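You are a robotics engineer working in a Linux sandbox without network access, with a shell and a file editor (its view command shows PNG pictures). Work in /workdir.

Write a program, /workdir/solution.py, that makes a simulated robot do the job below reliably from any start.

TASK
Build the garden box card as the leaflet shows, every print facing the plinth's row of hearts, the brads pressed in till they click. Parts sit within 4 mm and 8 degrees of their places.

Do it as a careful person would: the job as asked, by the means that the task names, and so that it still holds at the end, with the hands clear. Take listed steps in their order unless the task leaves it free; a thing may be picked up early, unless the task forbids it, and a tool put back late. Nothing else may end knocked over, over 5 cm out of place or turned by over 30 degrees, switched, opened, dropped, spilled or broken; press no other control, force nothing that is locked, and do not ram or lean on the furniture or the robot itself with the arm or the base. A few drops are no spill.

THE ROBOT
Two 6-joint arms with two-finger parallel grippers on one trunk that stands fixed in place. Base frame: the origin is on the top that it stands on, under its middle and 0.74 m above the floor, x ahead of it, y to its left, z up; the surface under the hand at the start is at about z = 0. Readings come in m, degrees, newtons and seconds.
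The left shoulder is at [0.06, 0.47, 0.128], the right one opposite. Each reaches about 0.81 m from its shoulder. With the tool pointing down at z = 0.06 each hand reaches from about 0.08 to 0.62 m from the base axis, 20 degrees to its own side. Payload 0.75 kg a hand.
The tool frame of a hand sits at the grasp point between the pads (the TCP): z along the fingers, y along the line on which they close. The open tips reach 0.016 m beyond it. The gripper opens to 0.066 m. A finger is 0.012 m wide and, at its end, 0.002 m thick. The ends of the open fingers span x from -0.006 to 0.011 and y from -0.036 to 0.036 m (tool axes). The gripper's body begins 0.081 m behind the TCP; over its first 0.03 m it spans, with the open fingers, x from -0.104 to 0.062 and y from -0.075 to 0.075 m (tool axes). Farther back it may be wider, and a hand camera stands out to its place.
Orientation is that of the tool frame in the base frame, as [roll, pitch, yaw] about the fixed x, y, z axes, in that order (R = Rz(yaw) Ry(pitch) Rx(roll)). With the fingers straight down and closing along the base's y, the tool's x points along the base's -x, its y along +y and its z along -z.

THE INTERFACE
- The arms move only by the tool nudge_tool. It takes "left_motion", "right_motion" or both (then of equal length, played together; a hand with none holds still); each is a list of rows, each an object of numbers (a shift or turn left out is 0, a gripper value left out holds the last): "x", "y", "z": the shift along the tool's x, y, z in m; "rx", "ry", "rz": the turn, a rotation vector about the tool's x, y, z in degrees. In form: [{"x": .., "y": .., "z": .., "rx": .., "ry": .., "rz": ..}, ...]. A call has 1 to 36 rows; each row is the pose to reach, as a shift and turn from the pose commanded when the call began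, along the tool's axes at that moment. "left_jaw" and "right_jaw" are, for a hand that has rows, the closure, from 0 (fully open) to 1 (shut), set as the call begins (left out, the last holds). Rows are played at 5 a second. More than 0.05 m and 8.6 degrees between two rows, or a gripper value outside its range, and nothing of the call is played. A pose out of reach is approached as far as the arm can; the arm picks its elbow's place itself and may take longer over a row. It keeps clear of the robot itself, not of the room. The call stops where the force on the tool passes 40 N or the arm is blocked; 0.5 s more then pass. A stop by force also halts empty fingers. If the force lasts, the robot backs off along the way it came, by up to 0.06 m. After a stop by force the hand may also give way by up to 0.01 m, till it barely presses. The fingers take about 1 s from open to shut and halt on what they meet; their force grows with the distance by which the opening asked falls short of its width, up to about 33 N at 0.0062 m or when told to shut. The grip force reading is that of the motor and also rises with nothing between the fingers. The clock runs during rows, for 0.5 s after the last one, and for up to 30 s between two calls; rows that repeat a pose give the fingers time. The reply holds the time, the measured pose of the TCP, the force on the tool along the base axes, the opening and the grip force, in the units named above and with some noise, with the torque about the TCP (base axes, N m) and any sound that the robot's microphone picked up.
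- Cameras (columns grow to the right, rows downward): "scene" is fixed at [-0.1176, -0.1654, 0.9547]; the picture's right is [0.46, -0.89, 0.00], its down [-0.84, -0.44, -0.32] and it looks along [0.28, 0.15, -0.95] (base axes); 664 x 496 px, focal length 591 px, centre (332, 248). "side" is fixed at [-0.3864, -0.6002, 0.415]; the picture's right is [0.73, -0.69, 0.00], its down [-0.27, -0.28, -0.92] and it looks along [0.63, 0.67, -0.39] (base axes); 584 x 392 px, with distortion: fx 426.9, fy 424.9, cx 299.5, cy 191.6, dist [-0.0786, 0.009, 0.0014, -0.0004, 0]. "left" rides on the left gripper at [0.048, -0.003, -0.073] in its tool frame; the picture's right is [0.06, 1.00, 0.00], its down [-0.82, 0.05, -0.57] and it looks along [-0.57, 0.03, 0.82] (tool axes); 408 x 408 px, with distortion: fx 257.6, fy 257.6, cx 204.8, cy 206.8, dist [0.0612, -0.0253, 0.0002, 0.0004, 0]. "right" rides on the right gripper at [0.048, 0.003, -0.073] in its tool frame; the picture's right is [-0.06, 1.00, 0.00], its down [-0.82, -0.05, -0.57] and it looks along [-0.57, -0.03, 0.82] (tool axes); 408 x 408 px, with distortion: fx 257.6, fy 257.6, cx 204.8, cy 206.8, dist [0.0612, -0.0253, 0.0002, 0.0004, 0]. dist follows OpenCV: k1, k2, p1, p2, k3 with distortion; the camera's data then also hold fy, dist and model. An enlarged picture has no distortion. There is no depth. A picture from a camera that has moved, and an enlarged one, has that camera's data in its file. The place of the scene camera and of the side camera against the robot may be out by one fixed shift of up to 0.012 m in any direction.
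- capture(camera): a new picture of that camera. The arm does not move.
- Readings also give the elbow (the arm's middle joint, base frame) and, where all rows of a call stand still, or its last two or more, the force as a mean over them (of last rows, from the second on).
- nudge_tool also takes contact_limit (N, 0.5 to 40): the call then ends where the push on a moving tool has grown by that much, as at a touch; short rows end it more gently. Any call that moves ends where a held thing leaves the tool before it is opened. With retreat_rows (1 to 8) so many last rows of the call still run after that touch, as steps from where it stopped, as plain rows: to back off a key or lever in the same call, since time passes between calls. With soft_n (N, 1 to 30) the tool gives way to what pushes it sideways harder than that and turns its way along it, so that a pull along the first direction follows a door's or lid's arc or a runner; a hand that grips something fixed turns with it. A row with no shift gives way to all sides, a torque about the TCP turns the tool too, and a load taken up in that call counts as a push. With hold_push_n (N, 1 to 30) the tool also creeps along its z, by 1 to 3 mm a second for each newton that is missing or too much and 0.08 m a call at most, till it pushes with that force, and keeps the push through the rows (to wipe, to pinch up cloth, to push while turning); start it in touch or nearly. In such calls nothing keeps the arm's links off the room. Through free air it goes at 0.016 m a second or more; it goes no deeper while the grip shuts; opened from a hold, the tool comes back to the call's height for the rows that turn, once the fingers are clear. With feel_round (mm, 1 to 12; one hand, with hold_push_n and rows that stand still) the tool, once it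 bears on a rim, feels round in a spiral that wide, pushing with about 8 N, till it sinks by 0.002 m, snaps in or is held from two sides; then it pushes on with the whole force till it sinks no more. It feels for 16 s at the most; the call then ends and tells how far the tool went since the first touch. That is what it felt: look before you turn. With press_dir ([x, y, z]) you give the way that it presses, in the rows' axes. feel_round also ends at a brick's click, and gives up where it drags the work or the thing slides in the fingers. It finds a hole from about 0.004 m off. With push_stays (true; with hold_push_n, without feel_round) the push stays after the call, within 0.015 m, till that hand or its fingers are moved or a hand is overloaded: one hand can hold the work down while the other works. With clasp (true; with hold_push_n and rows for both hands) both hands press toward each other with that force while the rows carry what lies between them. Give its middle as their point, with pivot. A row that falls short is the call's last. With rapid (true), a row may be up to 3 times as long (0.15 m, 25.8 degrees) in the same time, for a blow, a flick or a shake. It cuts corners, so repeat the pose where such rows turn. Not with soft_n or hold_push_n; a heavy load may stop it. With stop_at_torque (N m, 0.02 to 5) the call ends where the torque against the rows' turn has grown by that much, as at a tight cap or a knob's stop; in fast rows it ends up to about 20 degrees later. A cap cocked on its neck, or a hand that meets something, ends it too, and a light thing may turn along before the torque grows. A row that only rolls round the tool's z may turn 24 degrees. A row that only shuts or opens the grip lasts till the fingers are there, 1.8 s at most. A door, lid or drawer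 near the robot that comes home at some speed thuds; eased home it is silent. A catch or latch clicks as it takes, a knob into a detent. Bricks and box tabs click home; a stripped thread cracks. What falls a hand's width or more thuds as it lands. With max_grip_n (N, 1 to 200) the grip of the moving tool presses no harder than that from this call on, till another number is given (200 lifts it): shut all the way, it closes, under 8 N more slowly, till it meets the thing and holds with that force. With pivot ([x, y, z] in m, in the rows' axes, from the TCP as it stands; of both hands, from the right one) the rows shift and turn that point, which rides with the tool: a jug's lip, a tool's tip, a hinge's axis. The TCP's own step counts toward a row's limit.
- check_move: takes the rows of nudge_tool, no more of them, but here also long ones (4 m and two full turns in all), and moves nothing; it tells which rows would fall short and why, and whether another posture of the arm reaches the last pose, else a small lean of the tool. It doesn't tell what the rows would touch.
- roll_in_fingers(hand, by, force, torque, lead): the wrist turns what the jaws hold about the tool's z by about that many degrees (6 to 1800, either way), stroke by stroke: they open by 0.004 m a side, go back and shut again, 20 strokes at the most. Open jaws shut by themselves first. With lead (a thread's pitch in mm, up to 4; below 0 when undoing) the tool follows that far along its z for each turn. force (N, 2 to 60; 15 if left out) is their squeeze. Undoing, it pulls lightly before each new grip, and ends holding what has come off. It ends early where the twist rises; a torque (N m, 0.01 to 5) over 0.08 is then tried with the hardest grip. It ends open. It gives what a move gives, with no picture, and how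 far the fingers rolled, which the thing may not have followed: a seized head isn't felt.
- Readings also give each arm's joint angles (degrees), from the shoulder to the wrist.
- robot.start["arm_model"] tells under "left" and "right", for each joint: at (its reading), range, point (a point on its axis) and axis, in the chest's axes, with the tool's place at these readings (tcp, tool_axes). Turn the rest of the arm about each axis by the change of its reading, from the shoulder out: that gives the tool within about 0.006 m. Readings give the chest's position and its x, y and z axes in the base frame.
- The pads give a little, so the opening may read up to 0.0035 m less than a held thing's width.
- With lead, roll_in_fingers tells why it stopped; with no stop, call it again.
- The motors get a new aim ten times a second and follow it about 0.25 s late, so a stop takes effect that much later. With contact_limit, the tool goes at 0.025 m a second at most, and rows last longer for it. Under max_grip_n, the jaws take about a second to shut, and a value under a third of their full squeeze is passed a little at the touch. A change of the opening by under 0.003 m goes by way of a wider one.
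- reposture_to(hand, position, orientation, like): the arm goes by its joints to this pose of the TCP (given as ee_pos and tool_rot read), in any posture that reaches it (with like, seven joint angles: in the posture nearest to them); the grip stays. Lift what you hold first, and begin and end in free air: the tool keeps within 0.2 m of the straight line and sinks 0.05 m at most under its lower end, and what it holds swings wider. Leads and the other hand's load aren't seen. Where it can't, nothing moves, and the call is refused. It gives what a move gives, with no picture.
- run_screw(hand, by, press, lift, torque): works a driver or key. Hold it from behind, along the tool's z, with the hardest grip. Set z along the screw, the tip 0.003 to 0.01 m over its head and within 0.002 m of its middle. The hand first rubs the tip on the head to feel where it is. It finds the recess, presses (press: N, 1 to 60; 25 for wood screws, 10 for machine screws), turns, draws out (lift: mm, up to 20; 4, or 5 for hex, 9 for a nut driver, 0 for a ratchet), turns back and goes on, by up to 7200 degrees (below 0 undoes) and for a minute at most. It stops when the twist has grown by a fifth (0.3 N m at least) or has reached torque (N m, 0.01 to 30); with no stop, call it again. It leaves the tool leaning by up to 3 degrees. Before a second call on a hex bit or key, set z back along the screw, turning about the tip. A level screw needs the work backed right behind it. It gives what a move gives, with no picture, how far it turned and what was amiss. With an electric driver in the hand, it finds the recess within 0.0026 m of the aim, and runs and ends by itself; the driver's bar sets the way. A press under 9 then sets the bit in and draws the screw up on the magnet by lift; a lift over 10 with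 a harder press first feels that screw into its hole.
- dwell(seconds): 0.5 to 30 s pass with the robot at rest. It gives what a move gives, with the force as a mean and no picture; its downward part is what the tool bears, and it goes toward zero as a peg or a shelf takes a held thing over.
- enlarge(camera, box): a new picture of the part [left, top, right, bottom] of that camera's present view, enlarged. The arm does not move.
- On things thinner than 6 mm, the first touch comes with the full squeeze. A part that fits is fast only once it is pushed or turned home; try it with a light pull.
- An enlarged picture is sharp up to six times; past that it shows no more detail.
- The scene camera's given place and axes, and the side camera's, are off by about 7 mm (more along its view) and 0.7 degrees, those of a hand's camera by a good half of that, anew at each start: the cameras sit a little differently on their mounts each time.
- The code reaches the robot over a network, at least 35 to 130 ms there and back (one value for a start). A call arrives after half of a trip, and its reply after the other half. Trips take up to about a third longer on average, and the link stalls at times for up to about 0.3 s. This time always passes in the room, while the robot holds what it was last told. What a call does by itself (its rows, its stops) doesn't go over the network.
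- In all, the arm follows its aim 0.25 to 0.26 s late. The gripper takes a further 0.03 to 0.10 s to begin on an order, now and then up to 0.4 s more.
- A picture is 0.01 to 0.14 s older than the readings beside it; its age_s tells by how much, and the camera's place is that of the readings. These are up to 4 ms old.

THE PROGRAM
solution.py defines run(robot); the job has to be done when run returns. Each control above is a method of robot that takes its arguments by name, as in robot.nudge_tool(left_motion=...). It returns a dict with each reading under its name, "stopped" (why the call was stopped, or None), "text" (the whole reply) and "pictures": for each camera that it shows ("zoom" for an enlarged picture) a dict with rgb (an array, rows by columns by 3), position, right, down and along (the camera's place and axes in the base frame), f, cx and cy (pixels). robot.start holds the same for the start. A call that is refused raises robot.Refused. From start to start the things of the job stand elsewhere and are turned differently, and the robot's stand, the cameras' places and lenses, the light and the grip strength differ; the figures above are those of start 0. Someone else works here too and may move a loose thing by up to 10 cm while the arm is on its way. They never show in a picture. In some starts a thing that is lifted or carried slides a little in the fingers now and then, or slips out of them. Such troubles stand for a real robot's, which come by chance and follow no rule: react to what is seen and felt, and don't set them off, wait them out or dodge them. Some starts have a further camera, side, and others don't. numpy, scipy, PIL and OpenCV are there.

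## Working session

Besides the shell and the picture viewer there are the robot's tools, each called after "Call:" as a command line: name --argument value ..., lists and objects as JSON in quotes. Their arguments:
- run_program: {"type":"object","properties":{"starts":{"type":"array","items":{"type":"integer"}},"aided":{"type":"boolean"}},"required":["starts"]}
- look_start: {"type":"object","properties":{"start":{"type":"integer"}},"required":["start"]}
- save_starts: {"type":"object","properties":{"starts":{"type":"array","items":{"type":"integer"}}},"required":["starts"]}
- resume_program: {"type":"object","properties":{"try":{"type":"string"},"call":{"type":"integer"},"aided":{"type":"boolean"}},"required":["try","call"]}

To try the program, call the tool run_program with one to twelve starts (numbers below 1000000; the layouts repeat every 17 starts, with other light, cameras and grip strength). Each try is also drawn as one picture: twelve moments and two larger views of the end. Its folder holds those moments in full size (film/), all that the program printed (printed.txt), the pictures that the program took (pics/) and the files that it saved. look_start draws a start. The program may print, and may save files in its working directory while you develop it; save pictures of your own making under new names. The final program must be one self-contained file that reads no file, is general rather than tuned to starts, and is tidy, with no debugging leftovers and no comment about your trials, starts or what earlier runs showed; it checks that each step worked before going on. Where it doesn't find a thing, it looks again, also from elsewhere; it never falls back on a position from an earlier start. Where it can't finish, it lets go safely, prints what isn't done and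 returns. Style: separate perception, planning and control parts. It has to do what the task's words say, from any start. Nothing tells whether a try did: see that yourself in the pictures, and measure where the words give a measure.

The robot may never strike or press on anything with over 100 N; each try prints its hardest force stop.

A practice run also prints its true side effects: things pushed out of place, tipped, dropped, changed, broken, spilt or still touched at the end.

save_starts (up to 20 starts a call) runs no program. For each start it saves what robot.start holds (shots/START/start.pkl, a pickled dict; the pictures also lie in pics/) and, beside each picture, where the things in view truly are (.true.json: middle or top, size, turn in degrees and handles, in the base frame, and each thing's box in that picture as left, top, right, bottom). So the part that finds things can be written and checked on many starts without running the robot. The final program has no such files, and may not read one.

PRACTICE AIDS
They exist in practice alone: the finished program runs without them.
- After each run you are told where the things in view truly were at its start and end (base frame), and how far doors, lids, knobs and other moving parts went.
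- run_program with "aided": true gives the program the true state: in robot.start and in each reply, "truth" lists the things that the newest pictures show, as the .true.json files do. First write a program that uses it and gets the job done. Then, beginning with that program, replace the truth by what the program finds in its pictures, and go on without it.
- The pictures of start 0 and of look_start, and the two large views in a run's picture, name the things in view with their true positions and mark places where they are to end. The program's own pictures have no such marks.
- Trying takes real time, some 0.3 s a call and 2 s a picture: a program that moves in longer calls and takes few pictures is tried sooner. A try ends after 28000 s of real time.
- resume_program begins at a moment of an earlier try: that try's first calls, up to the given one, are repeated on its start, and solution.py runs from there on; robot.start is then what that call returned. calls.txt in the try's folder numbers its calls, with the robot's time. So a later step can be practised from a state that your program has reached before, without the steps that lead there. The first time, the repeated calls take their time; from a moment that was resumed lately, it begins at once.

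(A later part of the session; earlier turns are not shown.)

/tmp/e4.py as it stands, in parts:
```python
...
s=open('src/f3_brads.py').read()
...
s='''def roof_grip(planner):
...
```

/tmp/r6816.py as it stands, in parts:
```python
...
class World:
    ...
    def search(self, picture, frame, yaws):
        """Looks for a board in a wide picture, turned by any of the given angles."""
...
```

```bash
cd /workdir && cat src/d2_brads.py src/e_kin.py src/f3_brads.py dev.py; cat mk.sh rep.py ed.py lg.sh; cat drill1.txt
```

```text
def pink_blobs(picture):
    """The patches of a picture that have the colour of a brad's head, as convex masks with their middles."""
    reddish, bluish = (picture.log[..., k] - picture.log[..., 1] for k in (0, 2))
    pink = ((reddish + bluish > 0.3) & (bluish > -0.08)).astype(np.uint8)
    labels = cv2.connectedComponents(cv2.morphologyEx(pink, cv2.MORPH_OPEN, np.ones((3, 3), np.uint8)))[1]
    blobs = []
    for label in np.flatnonzero(np.bincount(labels.ravel()) > 25)[1:]:
        patch = labels == label
        if 0.2 < np.median(reddish[patch]) < 0.74 and 0.05 < np.median(bluish[patch]) < 0.33:
            mask = filled(np.argwhere(patch)[:, ::-1], patch.shape)
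            blobs.append((mask, np.argwhere(mask).mean(0)[::-1]))
    return blobs


def filled(pixels, size):
    hull = cv2.convexHull(np.round(pixels * 8).astype(np.int32))
    return cv2.fillConvexPoly(np.zeros(size, np.uint8), hull, 1, shift=3) > 0


def brad_spots(world, picture):
    """The places in a picture where something of a brad's colour and size lies loose, the likeliest first."""
    eye, spots = picture.camera.pose()[:3, 3], []
    screens = [(thing, thing.pose()) for thing in (world.leaflet, *world.cards.values())]
    taken = [brad.pose()[:3, 3] for brad in world.brads if brad.parent]
    for mask, middle in pink_blobs(picture):
        place = picture.on_level(middle, BOARD_TOP + 9 * MM)[0]
        place = picture.on_level(middle, world.level_at(place) + 11 * MM)[0]
        size = 2 * np.sqrt(mask.sum() / np.pi) * norm(place - eye) / picture.focal
        known = any(Edges.behind(thing, pose, eye, place[None], False)[0] for thing, pose in screens) \
            or any(norm(np.cross(unit(place - eye), other - eye)) < 15 * MM for other in taken)
        if 11 * MM < size < 34 * MM and -0.1 < place[0] < 0.5 and abs(place[1]) < 0.47 and not known:
            spots.append((abs(size - 19 * MM), place))
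    return [place for _, place in sorted(spots, key=lambda spot: spot[0])]


class BradSighting:
    """A brad in one close picture, with how well each way of resting explains its colours."""

    ATTITUDES = [(UPRIGHT, 0), (UPTURNED, 0)] + [(tilt, azimuth * DEG) for tilt in (LEANING, LYING)
                                                 for azimuth in range(0, 360, 10)]
    PIN_POINTS, HEAD_POINTS = (np.array([(radius * np.cos(angle), radius * np.sin(angle), z) for radius, z in rings
                                         for angle in np.arange(32) * np.pi / 16]) * MM
                               for rings in (BRAD_RINGS[1:4], BRAD_RINGS[4:7]))

    def __init__(self, picture, mask, middle, level):
        self.picture, self.pink, self.middle, self.level = picture, mask, middle, level
        self.brass = picture.log[..., 0] - picture.log[..., 2]
        self.poses = [self.placed(*attitude) for attitude in self.ATTITUDES]
        self.scores = np.array([self.score(pose) for pose in self.poses])

    def placed(self, tilt, azimuth):
        """The brad at rest in this attitude, with the middle of its head's outline on that of the patch."""
        height, aim = apply(brad_at_rest(0, 0, self.level, tilt, azimuth), 4.5 * MM * UP)[2], self.middle
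        for _ in range(2):
            pose = brad_at_rest(*self.picture.on_level(aim, height)[0, :2], self.level, tilt, azimuth)
            moments = cv2.moments(cv2.convexHull(self.picture.project(apply(pose, self.HEAD_POINTS)).astype(np.float32)))
            aim = aim + self.middle - np.array([moments["m10"], moments["m01"]]) / moments["m00"]
        return pose

    def score(self, pose):
        head, pin = (filled(self.picture.project(apply(pose, points * 0.975)), self.pink.shape)
                     for points in (self.HEAD_POINTS, self.PIN_POINTS))
        overlap = (head & self.pink).sum() / max((head | self.pink).sum(), 1)
        if apply(inv(pose), self.picture.camera.pose()[:3, 3])[2] > 0:
            pin &= ~head
        if pin.sum() < 0.01 * head.sum():
            return overlap
        around = (cv2.dilate(pin.astype(np.uint8), np.ones((11, 11), np.uint8)) > 0) & ~pin
        yellower = np.median(self.brass[pin]) - np.median(self.brass[around])
        return overlap + pin.sum() / head.sum() * np.clip(yellower / 0.2 - 1, -1, 1)


def sight_brad(world, picture, spot):
    """The sighting of the pink thing nearest to a spot, if it has the shape of a brad."""
    blobs = [(norm(picture.on_level(middle, spot[2])[0] - spot), mask, middle) for mask, middle in pink_blobs(picture)
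             if mask.sum() > 600]
    if blobs:
        distance, mask, middle = min(blobs, key=lambda blob: blob[0])
        sighting = BradSighting(picture, mask, middle, world.level_at(picture.on_level(middle, spot[2])[0]))
        if distance < 0.03 and sighting.scores.max() > 0.8:
            return sighting
    return None
# ======================================================================================
# Planning
# ======================================================================================

WORK_PLACE = flat(0.185, 0.06, BOARD_TOP, -90 * DEG)      # where both arms reach every slot of the plinth
WORK_RADIUS = 0.135                                       # nearer to it, the built card bars the way to a brad


class Kinematics:
    """One arm: base turn, shoulder, elbow and a wrist of three joints."""

    MOVING = [0, 1, 3, 4, 5, 6]      # of the seven joints in the readings

    def __init__(self, start, side):
        model = start["arm_model"][side]
        chest = np.array(start["chest position"]) * UP
        self.home = np.radians(model["at"])[self.MOVING]
        self.limits = np.radians(model["range"])[self.MOVING]
        self.points = np.array(model["point"])[self.MOVING] + chest
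        self.axes = unit(np.array(model["axis"])[self.MOVING])
        self.tool = rigid(Rotation.from_matrix(np.transpose(model["tool_axes"])).as_matrix(), model["tcp"] + chest)

    def forward(self, angles):
        """The tool's pose, and the direction of each joint's axis with a point on it."""
        pose, axes, points = np.eye(4), np.empty((6, 3)), np.empty((6, 3))
        for k, (axis, point, angle) in enumerate(zip(self.axes, self.points, angles - self.home)):
            axes[k], points[k] = pose[:3, :3] @ axis, pose[:3, :3] @ point + pose[:3, 3]
            swing = rotation(axis * angle)
            pose = pose @ rigid(swing, point - swing @ point)
        return pose @ self.tool, axes, points

    def refine(self, goal, angles, trust=1e-3):
        """One least-squares step toward the goal; `trust` weighs staying at the given angles."""
        pose, axes, points = self.forward(angles)
        slopes = np.c_[8 * np.cross(axes, pose[:3, 3] - points), axes].T
        error = np.r_[8 * (goal[:3, 3] - pose[:3, 3]), rotation_vector(goal[:3, :3] @ pose[:3, :3].T)]
        return angles + np.linalg.solve(slopes.T @ slopes + trust ** 2 * np.eye(6), slopes.T @ error)

    def inverse(self, goal, near):
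        """Joint angles for a tool pose, elbow up and with the wrist flipped as in `near`."""
        axes, (shoulder, elbow, wrist) = self.axes, self.points[[1, 2, 4]]
        motion = goal @ inv(self.tool)
        target, upper, fore = apply(motion, wrist) - shoulder, elbow - shoulder, wrist - elbow
        cosine = (target @ target - upper @ upper - fore @ fore) / (2 * norm(upper) * norm(fore))
        if abs(cosine) > 0.97:
            raise Unreachable("out of reach")
        change = np.zeros(6)
        change[0] = angle_about(axes[0], wrist - shoulder, target)
        change[2] = np.arccos(cosine) - angle_about(axes[2], upper, fore)
        swing = rotation(axes[0] * change[0])
        change[1] = angle_about(axes[1], upper + rotation(axes[2] * change[2]) @ fore, swing.T @ target)
        rest = (swing @ rotation(axes[1] * (change[1] + change[2]))).T @ motion[:3, :3]
        pointing, options = rest @ axes[5], []
        for flip in (1, -1):
            change[4] = flip * np.arccos(np.clip(axes[3] @ pointing, -1, 1)) - angle_about(axes[4], axes[3], axes[5])
            pitch = rotation(axes[4] * change[4])
            change[3] = angle_about(axes[3], pitch @ axes[5], pointing)
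            change[5] = angle_about(axes[5], axes[4], (rotation(axes[3] * change[3]) @ pitch).T @ rest @ axes[4])
            options.append(wrap(self.home + change))
        return self.refine(goal, min(options, key=lambda angles: abs(angles[3] - near[3])))


def roof_grip(planner):
    """Which way round the roof is taken (0 or pi), and the tool's pose on it for holding it across its middle."""
    world, options = planner.world, []
    roof, goal = world.roof, world.plinth.pose() @ ROOF_ON_WALLS
    goals = [goal, raised(goal, 0.04)] + [raised(goal, 0.02) @ shift(x=6 * MM * k) @ turn(y=4.5 * DEG * k) for k in (1, -1)]
    obstacles = Obstacles(world, planner.hand, MAX_GAP, world.with_load(roof), alone=True)
    room = roof.pose()[2, 3] - world.level_at(roof.pose()[:3, 3])
    for swing, yaw, tilt in itertools.product((0, np.pi)[:1 if roof.parent is world.plinth else 2], (0, np.pi),
                                              np.radians(range(-20, 31, 5))):
        source, depth = roof.pose() @ turn(z=swing), min(6.5 * MM, room - (0.5 + 5 * abs(np.sin(tilt))) * MM)
        grip = shift(z=-depth) @ at_tips(tool_axes(yaw, tilt))
        try:
            postures = [planner.solve(pose @ grip) for pose in [source, raised(source, 0.04)] + goals]
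        except Unreachable:
            continue
        if depth > 1.5 * MM and min(obstacles.clearance(angles, 5 * MM) for angles in postures) > 3 * MM:
            options.append((np.mean([planner.strain(q) for q in postures]) + (tilt / (30 * DEG)) ** 2, swing, grip))
    if not options:
        raise Unreachable("no grip on the roof suits both its place and its seat")
    return min(options, key=lambda option: option[0])[1:]


def wall_tabs(world):
    """Where the tabs on top of the two walls are, in the plinth's frame."""
    return np.array([apply(world.cards[name].value, (0, 114 * MM, 0)) for name in WALLS])


def over_walls(world, end, height, other_height, aside=0.0):
    """The roof's pose with the slot at one end over its wall's tab, and its ends at these heights above home."""
    tabs = wall_tabs(world)
    span = tabs[1] - tabs[0]
    axes = turn(z=np.arctan2(span[1], span[0])) @ turn(y=(other_height - height) / (2 * ROOF_SLOTS[end, 0]))
    place = shift(tabs[end, 0] + aside, tabs[end, 1], height) @ ROOF_ON_WALLS
    return world.plinth.pose() @ place @ axes @ shift(*-ROOF_SLOTS[end])


def brad_grip(angle):
    """The tool's pose in a brad's frame, leaning from its axis by `angle` degrees about the closing line.

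    The fingertips stay above the head's underside, and above the table however the brad rests.
    """
    beyond, height = (np.interp(abs(angle), (0, 30, 45, 60, 90, 135, 180), values) * MM
                      for values in ((0, 1.5, 2, 2.5, 4.5, 2, 0), (1.8, 3.9, 4.8, 5.5, 4, 4.5, 7)))
    return shift(-np.sign(angle) * beyond, 0, height) @ at_tips(tool_axes(0, angle * DEG))


def cheapest(options, further):
    """The best of (cost, option) pairs once `further(option)` is added, which is asked only where it can matter."""
    best = np.inf, None
    for cost, option in sorted(options, key=lambda pair: pair[0]):
        if cost + 0.5 > best[0]:
            break
        best = min(best, (cost + further(option), option), key=lambda pair: pair[0])
    return best


class BradPlan:
    """Which arm takes a loose brad, with what grip, and where it brings it.

    `seat` is the brad's pose in the roof. If no grip suits both the way it rests and one of the
    holes, `seat` is None, and the brad is first set down at `rest`, where it is easier to take.
    Tool poses like those that have `missed` before are shunned.
    """

    OPEN, RELEASED = 31 * MM, 25 * MM
    STEEPEST = 55        # degrees between hand and brad with which it can still be put into the roof

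    def __init__(self, planners, brad, holes, missed):
        self.world, self.holes, self.missed, self.seats = planners[0].world, holes, missed, {}
        self.obstacles = {planner: Obstacles(self.world, planner.hand, self.OPEN, [brad], alone=True)
                          for planner in planners}
        self.seat = self.rest = None
        pick = self.direct(brad.pose())[1]
        if pick:
            self.seat = self.best_seat(*pick[:2])[1]
        else:
            pick, self.rest = self.indirect(brad.pose())
        planner, self.angle, self.source = pick
        self.side, self.grip = planner.hand.side, brad_grip(self.angle)

    def cost(self, planner, angle, pose):
        """How awkward it is to come down on a brad at this pose with that grip."""
        tool = pose @ brad_grip(angle)
        try:
            postures = [planner.solve(raised(tool, height)) for height in (0, 0.035)]
        except Unreachable:
            return np.inf
        room = min(self.obstacles[planner].clearance(angles, 6 * MM) for angles in postures) / MM
        misses = sum(norm((tool - other)[:3, 3]) < 0.02 and abs(tool[:3, 1] @ other[:3, 1]) > 0.95 for other in self.missed)
        strain = np.mean([planner.strain(angles) for angles in postures])
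        return np.inf if room < 1.5 else strain + max(0, 7 - room) / 2 + max(0, 4 - room) + 2 * misses

    @staticmethod
    def turned(pose):
        """The brad's pose, turned about its axis so that its y is level, with its lean in degrees."""
        axis = pose[:3, 2]
        yaws = np.arange(24) * 15 * DEG if abs(axis[2]) > 0.95 else np.arctan2(axis[1], axis[0]) + np.array([0, np.pi])
        for yaw in yaws:
            lean = np.arctan2(axis[0] * np.cos(yaw) + axis[1] * np.sin(yaw), axis[2])
            yield flat(*pose[:3, 3], yaw) @ turn(y=lean), 5 * round(lean / DEG / 5)

    def picks(self, pose):
        """The ways of taking a brad, as (planner, grip angle, the brad's pose for that grip) with a cost."""
        return [((tilt / 40) ** 2, (planner, (tilt - lean + 180) % 360 - 180, source)) for planner, (source, lean), tilt
                in itertools.product(self.obstacles, self.turned(pose), (-45, -35, -20, -10, 0, 10, 20, 35, 45))]

    def best_seat(self, planner, angle):
        if (planner, angle) not in self.seats:
            seats = [(0, flat(x, 0, 0, spin * DEG)) for x in self.holes for spin in range(0, 360, 20)]
            self.seats[planner, angle] = cheapest(
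                seats, lambda seat: self.cost(planner, angle, self.world.roof.pose() @ seat))
        return self.seats[planner, angle]

    def direct(self, pose):
        def further(pick):
            cost = self.cost(*pick)
            return cost if cost == np.inf else cost + self.best_seat(*pick[:2])[0]

        return cheapest([(cost + (pick[1] / 35) ** 2, pick) for cost, pick in self.picks(pose)
                         if self.holes and abs(pick[1]) <= self.STEEPEST], further)

    def indirect(self, pose):
        rated = sorted(((cost + self.cost(*pick), pick) for cost, pick in self.picks(pose)), key=lambda pair: -pair[0])
        picks = {pick[:2]: (cost, pick) for cost, pick in rated if cost < np.inf}.values()
        options = []
        for (x, y, level), (penalty, lean), yaw, (cost, pick) in itertools.product(
                self.free_places(), ((0, 0), (0.5, 44), (0.5, -44), (3, 90), (3, -90), (4, 100), (4, -100)),
                np.arange(12) * 30 * DEG, picks):
            tilt = (pick[1] + lean + 180) % 360 - 180
            if abs(tilt) <= 46:
                way = norm(pose[:2, 3] - (x, y))
                options.append((cost + penalty + (tilt / 40) ** 2 + 2 * way, (pick, (x, y, level, lean * DEG, yaw))))

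        def further(option):
            pick, rest = option[0], brad_at_rest(*option[1])
            cost = self.cost(*pick[:2], rest)
            onward = cost < np.inf and self.holes and abs(rest[2, 2]) < 0.95
            return cost + min(self.direct(rest)[0] / 2, 4) if onward else cost

        best = cheapest(options, further)[1]
        if best is None:
            raise Unreachable("a brad lies where it cannot be taken")
        return best[0], brad_at_rest(*best[1])

    def free_places(self):
        """Level places away from the plinth that have room for a brad, as x, y and height."""
        world = self.world
        around = 24 * MM * np.array([(1, 1, 0), (1, -1, 0), (-1, 1, 0), (-1, -1, 0)])
        for place in block(np.arange(0.05, 0.36, 0.05), np.arange(-0.36, 0.3, 0.045), [0]):
            levels = [world.level_at(corner) for corner in place + around]
            props = abs(apply(inv(world.racks["right"].pose() @ ROOF_ON_RACK), place)[:2]) < (0.07, 0.05)
            if np.ptp(levels) < 2 * MM and norm(place[:2] - WORK_PLACE[:2, 3]) > WORK_RADIUS + 0.02 and not props.all() \
                    and all(norm(place[:2] - spot[:2]) > 0.045 for spot in world.spots):
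                yield place[0], place[1], levels[0]
import pickle, time, traceback, os, copy
def fname(f): return getattr(f, 'name', None) or 'joints ' + str(f.rows.start)
def dump_state(B):
    W = B.world
    return dict(frames=[(fname(f), fname(f.parent) if getattr(f, 'parent', None) else None, f.value.copy()) for f in W.belief.frames],
                cov=W.belief.covariance.copy(), hands={s: (h.joints.reading.copy(), h.gap) for s, h in W.hands.items()},
                arms={s: (a.aim, a.slack.state.copy(), a.slack.covariance.copy()) for s, a in B.arms.items()},
                plans={c.name: {k: v for k, v in p.__dict__.items() if k not in ('world', 'obstacles', 'seats')} for c, p in B.plans.items()},
                brads=[b.shape is not None for b in W.brads], spots=list(W.spots))
def load_state(B, S):
    W = B.world; by = {fname(f): f for f in W.belief.frames}; n = len(W.belief.covariance); idx = []; src = []
    for k, (name, parent, value) in enumerate(S['frames']):
        if name not in by: continue
        f = by[name]; f.value = value.copy(); idx += list(range(f.rows.start, f.rows.stop)); src += list(range(6 * k, 6 * k + 6))
        if hasattr(f, 'parent'): f.parent = by[parent] if parent else None
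    W.belief.covariance[np.ix_(idx, idx)] = S['cov'][np.ix_(src, src)]
    for s, h in W.hands.items(): h.joints.reading, h.gap = S['hands'][s]
    for s, a in B.arms.items(): a.aim, a.slack.state, a.slack.covariance = S['arms'][s]
    for name, d in S['plans'].items():
        p = CardPlan.__new__(CardPlan); p.__dict__.update(d); B.plans[by[name]] = p
    for b, has in zip(W.brads, S.get('brads') or []): b.shape = brad_shape() if has else None
    W.spots = list(S.get('spots', []))
    W.update_slots()
def overlay(M, pic, things, hands, scale=1.5, gamma=.75):
    e = Edges(pic, things, *M.surroundings(pic, hands)); im = cv2.resize(((pic.rgb[..., ::-1] / 255.) ** gamma * 255).astype(np.uint8), None, fx=scale, fy=scale, interpolation=cv2.INTER_CUBIC)
    if len(e.pixels) == 0: return im
    pl, st = pic.edges_across(e.pixels, e.normals, e.dark, 7); hit = ((abs(pl) < 1.3) & (st > .4)).any(1)
    for p, h in zip(e.pixels, hit): cv2.circle(im, tuple(np.round(((p + .5) * scale - .5) * 8).astype(int).tolist()), 6, (0, 255, 0) if h else (0, 0, 255), -1, cv2.LINE_AA, 3)
    return im
def tw(t): return '[' + ' '.join('%.1f' % v for v in np.asarray(t) / np.repeat((MM, DEG), 3)) + ']'
def mm(t): return '[' + ' '.join('%.1f' % (v / MM) for v in np.ravel(t)) + ']'
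class Dev: B = None; calls = 0; t = 0.; last = None; truth = {}; out = None; n = 0; quiet = False; step = ''
def say(*a):
    if Dev.out is None: Dev.out = open('log.txt', 'w')
    print('%4d' % Dev.calls, *a, file=Dev.out, flush=True)
class Proxy:
    def __init__(s, r, start=None): s.r = r; s.start = start or r.start; s.Refused = r.Refused
    def __getattr__(s, k):
        def call(**kw):
            rep = getattr(s.r, k)(**kw); Dev.calls += 1; Dev.t = rep.get('time_s', Dev.t)
            if 'left_force' in rep: Dev.last = rep
            if rep.get('truth'): Dev.truth = rep['truth']
            if rep.get('stopped'): say('STOPPED', rep['stopped'])
            for l in rep['text'].split('\n'):
                if any(w in l for w in ('sound', 'heard', 'click', 'thud')): say('SOUND', l[:200])
            if Dev.calls < 12: say(k, rep['text'][:600].replace('\n', ' | ')) if k == 'enlarge' and Dev.n == 0 else None
            return rep
        return call
_confirm = World.confirm; _match = Matcher.match; _search = World.search
def match(s, *a):
    Dev.res = _match(s, *a); return Dev.res
Matcher.match = match
def confirm(s, picture, things, needed=0.6, least=20, hidden=True):
    S = dump_state(Dev.B); f = things[0]; c0 = picture.camera.pose(); p0 = f.pose(); v0 = f.value.copy(); t = time.time()
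    r = _confirm(s, picture, things, needed, least, hidden); Dev.n += 1
    rel = pose_twist(inv(inv(c0) @ p0) @ inv(picture.camera.pose()) @ f.pose())
    say('  see', Dev.n, picture.camera.name, '->', f.name, 'OK' if r else 'FAIL', ' '.join('%s%d:%.2f' % (t_.name[:3], n, sh) for t_, (n, sh) in zip(things, Dev.res) if n), 'rel', tw(rel), 'own', tw(pose_twist(inv(v0) @ f.value)), '%.1fs' % (time.time() - t))
    if not Dev.quiet:
        cv2.imwrite('o%03d.jpg' % Dev.n, overlay(s.matcher, picture, things, s.hands.values() if hidden else []), [cv2.IMWRITE_JPEG_QUALITY, 88])
        pickle.dump(dict(S=S, rgb=cv2.imencode('.png', picture.rgb)[1], f=picture.focal, c=picture.centre + .5, cam=picture.camera.name, things=[t_.name for t_ in things]), open('s%03d.pkl' % Dev.n, 'wb'))
    return r
World.confirm = confirm
_settle = Arm.settle
def settle(s, goal, tolerance, points=((0, 0, TIP),), axes=np.eye(3), tries=8):
    c = Dev.calls; e0 = s.misfit(goal, points, axes); _settle(s, goal, tolerance, points, axes, tries)
    say('  settle', s.side, Dev.calls - c, mm(e0), '->', mm(s.misfit(goal, points, axes)))
Arm.settle = settle
_move = Arm.move
def move(s, poses, step=0.01, **o):
    _move(s, poses, step, **o)
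    if o.get('touching'): say('  touch', s.side, 'err', mm(s.misfit(poses[-1], ((0, 0, TIP),), np.eye(3))), 'F', Dev.last[s.side + '_force'], 'gap', Dev.last[s.side + '_finger_gap'])
Arm.move = move
_gap = Arm.set_gap
def set_gap(s, gap, *a, **o):
    g = _gap(s, gap, *a, **o); say('  gap', s.side, mm(gap), mm(g), Dev.last[s.side + '_gripper_force']); return g
Arm.set_gap = set_gap
_se = Builder.offset
def offset(s, part, *a):
    e = _se(s, part, *a); say('  offset', part.name, tw(e)); return e
Builder.offset = offset
_rh = Builder.roof_heights
def roof_heights(s):
    h = _rh(s); W = s.world
    say('  roof', mm(apply(inv(W.plinth.pose() @ ROOF_ON_WALLS) @ W.roof.pose(), ROOF_SLOTS) - ROOF_SLOTS), 'tabs', mm([apply(W.cards[n].value, (0, .114, 0))[:2] for n in WALLS] - ROOF_SLOTS[:, :2])); return h
Builder.roof_heights = roof_heights
_bp = BradPlan.__init__
def bp(P, *a):
    t = time.time(); _bp(P, *a)
    say('  bradplan', P.side, 'angle', P.angle, 'at', mm(P.source[:3, 3]), 'axis', P.source[:3, 2].round(2), 'hole %d spin %d' % (P.seat[0, 3] / MM, heading(P.seat) / DEG) if P.seat is not None else 'REST ' + mm(P.rest[:3, 3]) + str(P.rest[:3, 2].round(2)), '%.1fs' % (time.time() - t))
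BradPlan.__init__ = bp
_sb = sight_brad
def sight_brad(world, picture, spot):
    S = _sb(world, picture, spot); best = {}
    if S:
        for k in np.argsort(-S.scores): best.setdefault(round(S.ATTITUDES[k][0] / DEG), (round(S.ATTITUDES[k][1] / DEG), round(float(S.scores[k]), 3)))
    say('  sight', picture.camera.name, mm(spot), best); cv2.imwrite('b%03d.png' % Dev.calls, picture.rgb[..., ::-1]); return S
_ns = World.note_spots
def note_spots(s, spots):
    _ns(s, spots); say('  spots', *map(mm, spots), 'all', len(s.spots))
World.note_spots = note_spots
_lf = Builder.look_for
def look_for(s, thing):
    say('LOST', thing.name); _lf(s, thing)
Builder.look_for = look_for
_cp = CardPlan.__init__
def cp(s, planner, card, *a):
    _cp(s, planner, card, *a); U = turn(x=90 * DEG) @ s.grip @ shift(3 * MM, 0, TIP)
    say('  plan', card.name, planner.hand.side, mm(U[:3, 3]), 'tilt', np.degrees(np.arcsin(U[0, 2])).round(), 'early', s.early)
CardPlan.__init__ = cp
def status(B):
    W = B.world; P = W.plinth.pose()
    say('  state plinth', mm(P[:3, 3]), np.degrees(heading(P)).round(1), *['%s %s %s' % (k, np.degrees(h.joints.value).round(1), tw(pose_twist(h.tool.value))) for k, h in W.hands.items()])
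    for t in Dev.truth:
        if t['name'] == 'slotted plinth': say('  truth plinth', t['centre'], t['yaw'])
def run(robot):
    start = None
    if RESUME:
        start = pickle.load(open(RESUME[0] + '/start.pkl', 'rb')); S = pickle.load(open(RESUME[0] + '/' + RESUME[1], 'rb')); Dev.calls = S['calls']
    R = Proxy(robot, start); pickle.dump({k: v for k, v in R.start.items()}, open('start.pkl', 'wb'))
    Dev.B = B = Builder(R); steps = list(STEPS(B) if STEPS else B.steps()); first = 0
    if RESUME: load_state(B, S); first = [n for n, _ in steps].index(S['next'] if len(RESUME) < 3 else RESUME[2])
    t0 = time.time(); done = []
    for index, (name, step) in list(enumerate(steps))[first:]:
        S = dump_state(B); S.update(calls=Dev.calls, next=name); pickle.dump(S, open('ck_%s.pkl' % name.replace(' ', '_'), 'wb'))
        say('==', name, 'sim', round(Dev.t), 'real', round(time.time() - t0)); Dev.step = name
        try: step(); status(B)
        except Exception as e:
            say(traceback.format_exc()); print('FAILED', name, repr(e)); B.let_go(); break
    S = dump_state(B); S.update(calls=Dev.calls, next=''); pickle.dump(S, open('ck_end.pkl', 'wb'))
    print('end', Dev.calls, round(Dev.t), round(time.time() - t0))
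RESUME = None; STEPS = None
_follow = Arm.follow
def follow(s, path, gap=None, hold=1, touching=False, **o):
    q0 = s.hand.angles.copy(); st = s.slack.state.copy(); a0 = s.aim; _follow(s, path, gap, hold, touching, **o)
    with open('joints.pkl', 'ab') as f: pickle.dump(dict(call=Dev.calls, side=s.side, q0=q0, path=np.array(path), a0=a0, aim=s.aim, q=s.hand.angles.copy(), state=st, hold=hold, touching=touching, gap=gap), f)
Arm.follow = follow
#!/bin/bash
# mk.sh [python snippet appended to the dev build]
printf '%s\n' "$1" > /tmp/extra.py
python3 build.py solution.py dev.py /tmp/extra.py && python3 -m py_compile solution.py
import sys,os,pickle
os.system('python3 build.py /tmp/r%d.py dev.py'%os.getpid());exec(compile(open('/tmp/r%d.py'%os.getpid()).read(),'/tmp/r%d.py'%os.getpid(),'exec'))
from sheet import sheet
Dev.quiet=True;Dev.out=sys.stdout
class R0:
    Refused=Exception
    def __init__(s,run): s.start=pickle.load(open(f'runs/{run}/start.pkl','rb'))
def load(run,n,B=None,state=True):
    D=pickle.load(open(f'runs/{run}/s{n:03d}.pkl','rb'));B=B or Builder(R0(run));Dev.B=B
    if state: load_state(B,D['S'])
    by={fname(f):f for f in B.world.belief.frames}
    p=Picture(dict(rgb=cv2.imdecode(D['rgb'],1),f=D['f'],cx=D['c'][0],cy=D['c'][1]),by[D['cam']])
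    return B,B.world,p,[by[t] for t in D['things'] if t in by],D
import glob
def sub(f,a,b,n=1):
    f=glob.glob('/workdir/src/'+f+'_*.py')[0] if '.' not in f else f
    s=open(f).read(); assert a in s,(f,a); open(f,'w').write(s.replace(a,b) if n==0 else s.replace(a,b,n))
#!/bin/bash
# lg.sh run from to
awk -v a=$2 -v b=$3 '($1+0>=a && $1+0<=b) || !/^ *[0-9]/' runs/$1/log.txt | python3 -c "
import sys,re
for l in sys.stdin:
    l=l.rstrip()
    if ' see ' in l:
        sh=re.findall(r'(\w{3})(\d+):(\d\.\d\d)',l)
        if len(sh)>3:
            keep=[s for k,s in enumerate(sh) if k==0 or float(s[2])<.6 and int(s[1])>20]
            l=re.sub(r'(\w{3}\d+:\d\.\d\d )+',' '.join('%s%s:%s'%s for s in keep)+' (%d) '%len(sh),l,count=1)
        l=re.sub(r' \d+\.\ds$','',l).replace('-0.0','0').replace('0.0 ','0 ').replace(' 0.0]',' 0]')
        if 'FAIL' in l: l=l.split(' rel')[0]
    if 'state plinth' in l or 'truth plinth' in l: continue
    print(re.sub(' +',' ',l)[:170])
"
RESUME=('/workdir/runs/019_start5','ck_pink_flower.pkl')
def STEPS(B):
    W=B.world
    def drill():
        card=W.cards['pink flower']; arm=B.arms['right']; plinth=W.plinth
        B.take_card(arm,card); plan=B.plans[card]
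        entry=B.card_goal(card,TAB_DEPTH,0,.02)
        watch=Watch(B.lookout,arm,card,[B.card_goal(card,0),arm.plan.clear_above(entry,arm.hand.gap,.02)],apply(plinth.pose(),plan.seat[:3,3]/2+.02*UP),heading(plinth.pose())-(90-48*arm.hand.sign)*DEG,38*DEG,.3)
        arm.approach(entry,None,.02)
        for k in range(16):
            ok=B.try_slot(arm,card,watch,(0,0))
            h=B.tab_offset(card)[1]; say('RESULT',ok,mm(h))
            arm.move([raised(arm.hand.pose(),TAB_DEPTH+4*MM-h)],3*MM,touching=True,hold=0)
    return [('pink flower',drill)]
```

```bash
cd /workdir && cat slips.py; python3 slips.py 017 019 022 | tail -20; python3 - <<'E'
import re,glob,collections,numpy as np
D=collections.defaultdict(list)
for f in glob.glob('runs/02[2]_start*/log.txt')+glob.glob('runs/019_start*/log.txt'):
    for l in open(f):
        m=re.search(r'see \d+ (\w+) -> (.+?) (OK|FAIL) (.*) rel',l)
        if m:
            sh=re.findall(r'(\w{3})(\d+):(\d\.\d\d)',m[4])
            if not sh: continue
            n=sum(int(s[1]) for s in sh); s=sum(int(s[1])*float(s[2]) for s in sh)/n
            D[m[2],m[1]].append(s)
for k in sorted(D):
    v=np.array(D[k]); print(k,len(v),np.percentile(v,[2,10,25,50,90]).round(2))
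E
```

```text
import re,glob,sys,numpy as np
for f in sorted(sum([glob.glob('runs/%s*/log.txt'%p) for p in sys.argv[1:]],[])):
    L=open(f).read().split('\n'); name=None; held=False; out=[]; force=None
    for i,l in enumerate(L):
        if ' == ' in l: name=re.search('== (.*) sim',l).group(1); held=False
        m=re.search(r'gap (\w+) \[0.0\] \[.*\] (\S+)',l)
        if m: held=True; first=True; force=(m.group(1),m.group(2))
        elif re.search(r'gap \w+ \[(6|25|62).0\]',l): held=False
        m=re.search(r'see (\d+) \w+ -> (.*?) (OK|FAIL) (\S*).* own \[(.*?)\]',l)
        if m and held and m.group(2)==name and m.group(3)=='OK':
            o=np.array(m.group(5).split(),float)
            if np.linalg.norm(o[:3])>(3.2 if first else 2.5) or abs(o[3:]).max()>3.5: out.append('%s#%s%s %s'%(name,m.group(1),'*'*first,o))
            first=False
        if 'left the tool' in l: out.append('OUT '+name)
    print(f[5:17],*out,sep='\n    ')
019_start2/l
019_start3/l
019_start5/l
    pink flower#104 [ 2.6 -0.5 -0.   0.  -0.   2.6]
019_start6/l
022_start11/
    cloud#47 [ 2.7  0.2 -0.   0.  -0.   2.1]
022_start12/
    OUT hill
    OUT hill
022_start6/l
    brad 1#216 [ 0.3 -0.  -1.5  0.1 -6.  -0. ]
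022_start7/l
    pink flower#77 [ 3.2 -1.4  0.   0.1 -0.2  3.5]
    pink flower#79 [ 2.6 -1.8  0.   0.2 -0.2  3.2]
    OUT right wall
022_start8/l
022_start9/l
    meadow#116* [-1.1 -4.1  0.2 -0.7  0.8  2. ]
    brad 1#208 [ 0.4  0.2  0.6  0.7 -3.6  0. ]
('banner', 'left') 9 [0.55 0.62 0.69 0.75 0.85]
('banner', 'right') 18 [0.7  0.73 0.8  0.84 0.98]
('brad 1', 'left') 11 [0.69 0.71 0.82 0.9  1.  ]
('brad 1', 'right') 34 [0.92 0.92 0.94 0.96 0.98]
('brad 2', 'left') 11 [0.74 0.93 0.94 0.96 0.98]
('brad 2', 'right') 16 [0.96 0.98 0.98 0.98 1.  ]
('brad 3', 'left') 6 [0.6  0.75 0.94 0.96 1.  ]
('brad 3', 'right') 7 [0.7  0.81 0.92 0.97 0.99]
('butterfly', 'left') 20 [0.87 0.89 0.9  0.92 0.95]
('butterfly', 'right') 10 [0.61 0.63 0.69 0.7  0.87]
('cloud', 'left') 28 [0.89 0.9  0.92 0.93 0.96]
('cloud', 'right') 14 [0.38 0.55 0.64 0.73 0.82]
('easel', 'scene') 11 [0.98 0.99 1.   1.   1.  ]
('hill', 'left') 10 [0.48 0.58 0.67 0.77 0.96]
('hill', 'right') 20 [0.77 0.8  0.83 0.86 0.94]
('left fingertips', 'left') 22 [0.96 0.97 0.99 1.   1.  ]
('left rack', 'left') 114 [0.76 0.87 0.91 0.94 0.99]
('left rack', 'scene') 11 [0.88 0.89 0.92 0.96 0.98]
('left wall', 'left') 97 [0.44 0.57 0.74 0.82 0.94]
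('left wall', 'right') 72 [0.76 0.82 0.87 0.91 0.97]
('meadow', 'left') 10 [0.5  0.5  0.5  0.58 0.88]
('meadow', 'right') 23 [0.65 0.79 0.82 0.9  1.  ]
('orange flower', 'left') 26 [0.83 0.84 0.87 0.89 0.92]
('orange flower', 'right') 13 [0.55 0.69 0.74 0.76 0.83]
('pink flower', 'left') 44 [0.73 0.77 0.81 0.86 0.9 ]
('pink flower', 'right') 22 [0.47 0.49 0.65 0.86 0.97]
('plinth', 'left') 546 [0.68 0.77 0.82 0.88 0.94]
('plinth', 'right') 392 [0.5  0.7  0.78 0.85 0.95]
('plinth', 'scene') 43 [0.55 0.67 0.76 0.8  0.88]
('red flower', 'left') 18 [0.83 0.85 0.85 0.87 0.92]
('red flower', 'right') 9 [0.48 0.5  0.5  0.57 0.71]
('right fingertips', 'right') 22 [0.97 1.   1.   1.   1.  ]
('right rack', 'right') 163 [0.8  0.83 0.86 0.89 0.94]
('right rack', 'scene') 11 [0.86 0.87 0.88 0.9  0.98]
('right wall', 'left') 86 [0.58 0.78 0.88 0.95 0.99]
('right wall', 'right') 37 [0.41 0.46 0.71 0.84 0.93]
('roof', 'left') 99 [0.48 0.72 0.87 0.92 0.99]
('roof', 'right') 26 [0.64 0.85 0.92 0.94 1.  ]
('sky', 'left') 12 [0.63 0.64 0.67 0.73 0.82]
('sky', 'right') 24 [0.77 0.8  0.84 0.84 0.91]
('sun', 'left') 22 [0.81 0.87 0.9  0.92 0.98]
('sun', 'right') 11 [0.52 0.55 0.68 0.74 0.87]
('tree', 'left') 22 [0.9  0.95 0.96 0.98 0.99]
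('tree', 'right') 11 [0.78 0.8  0.82 0.86 0.91]
```

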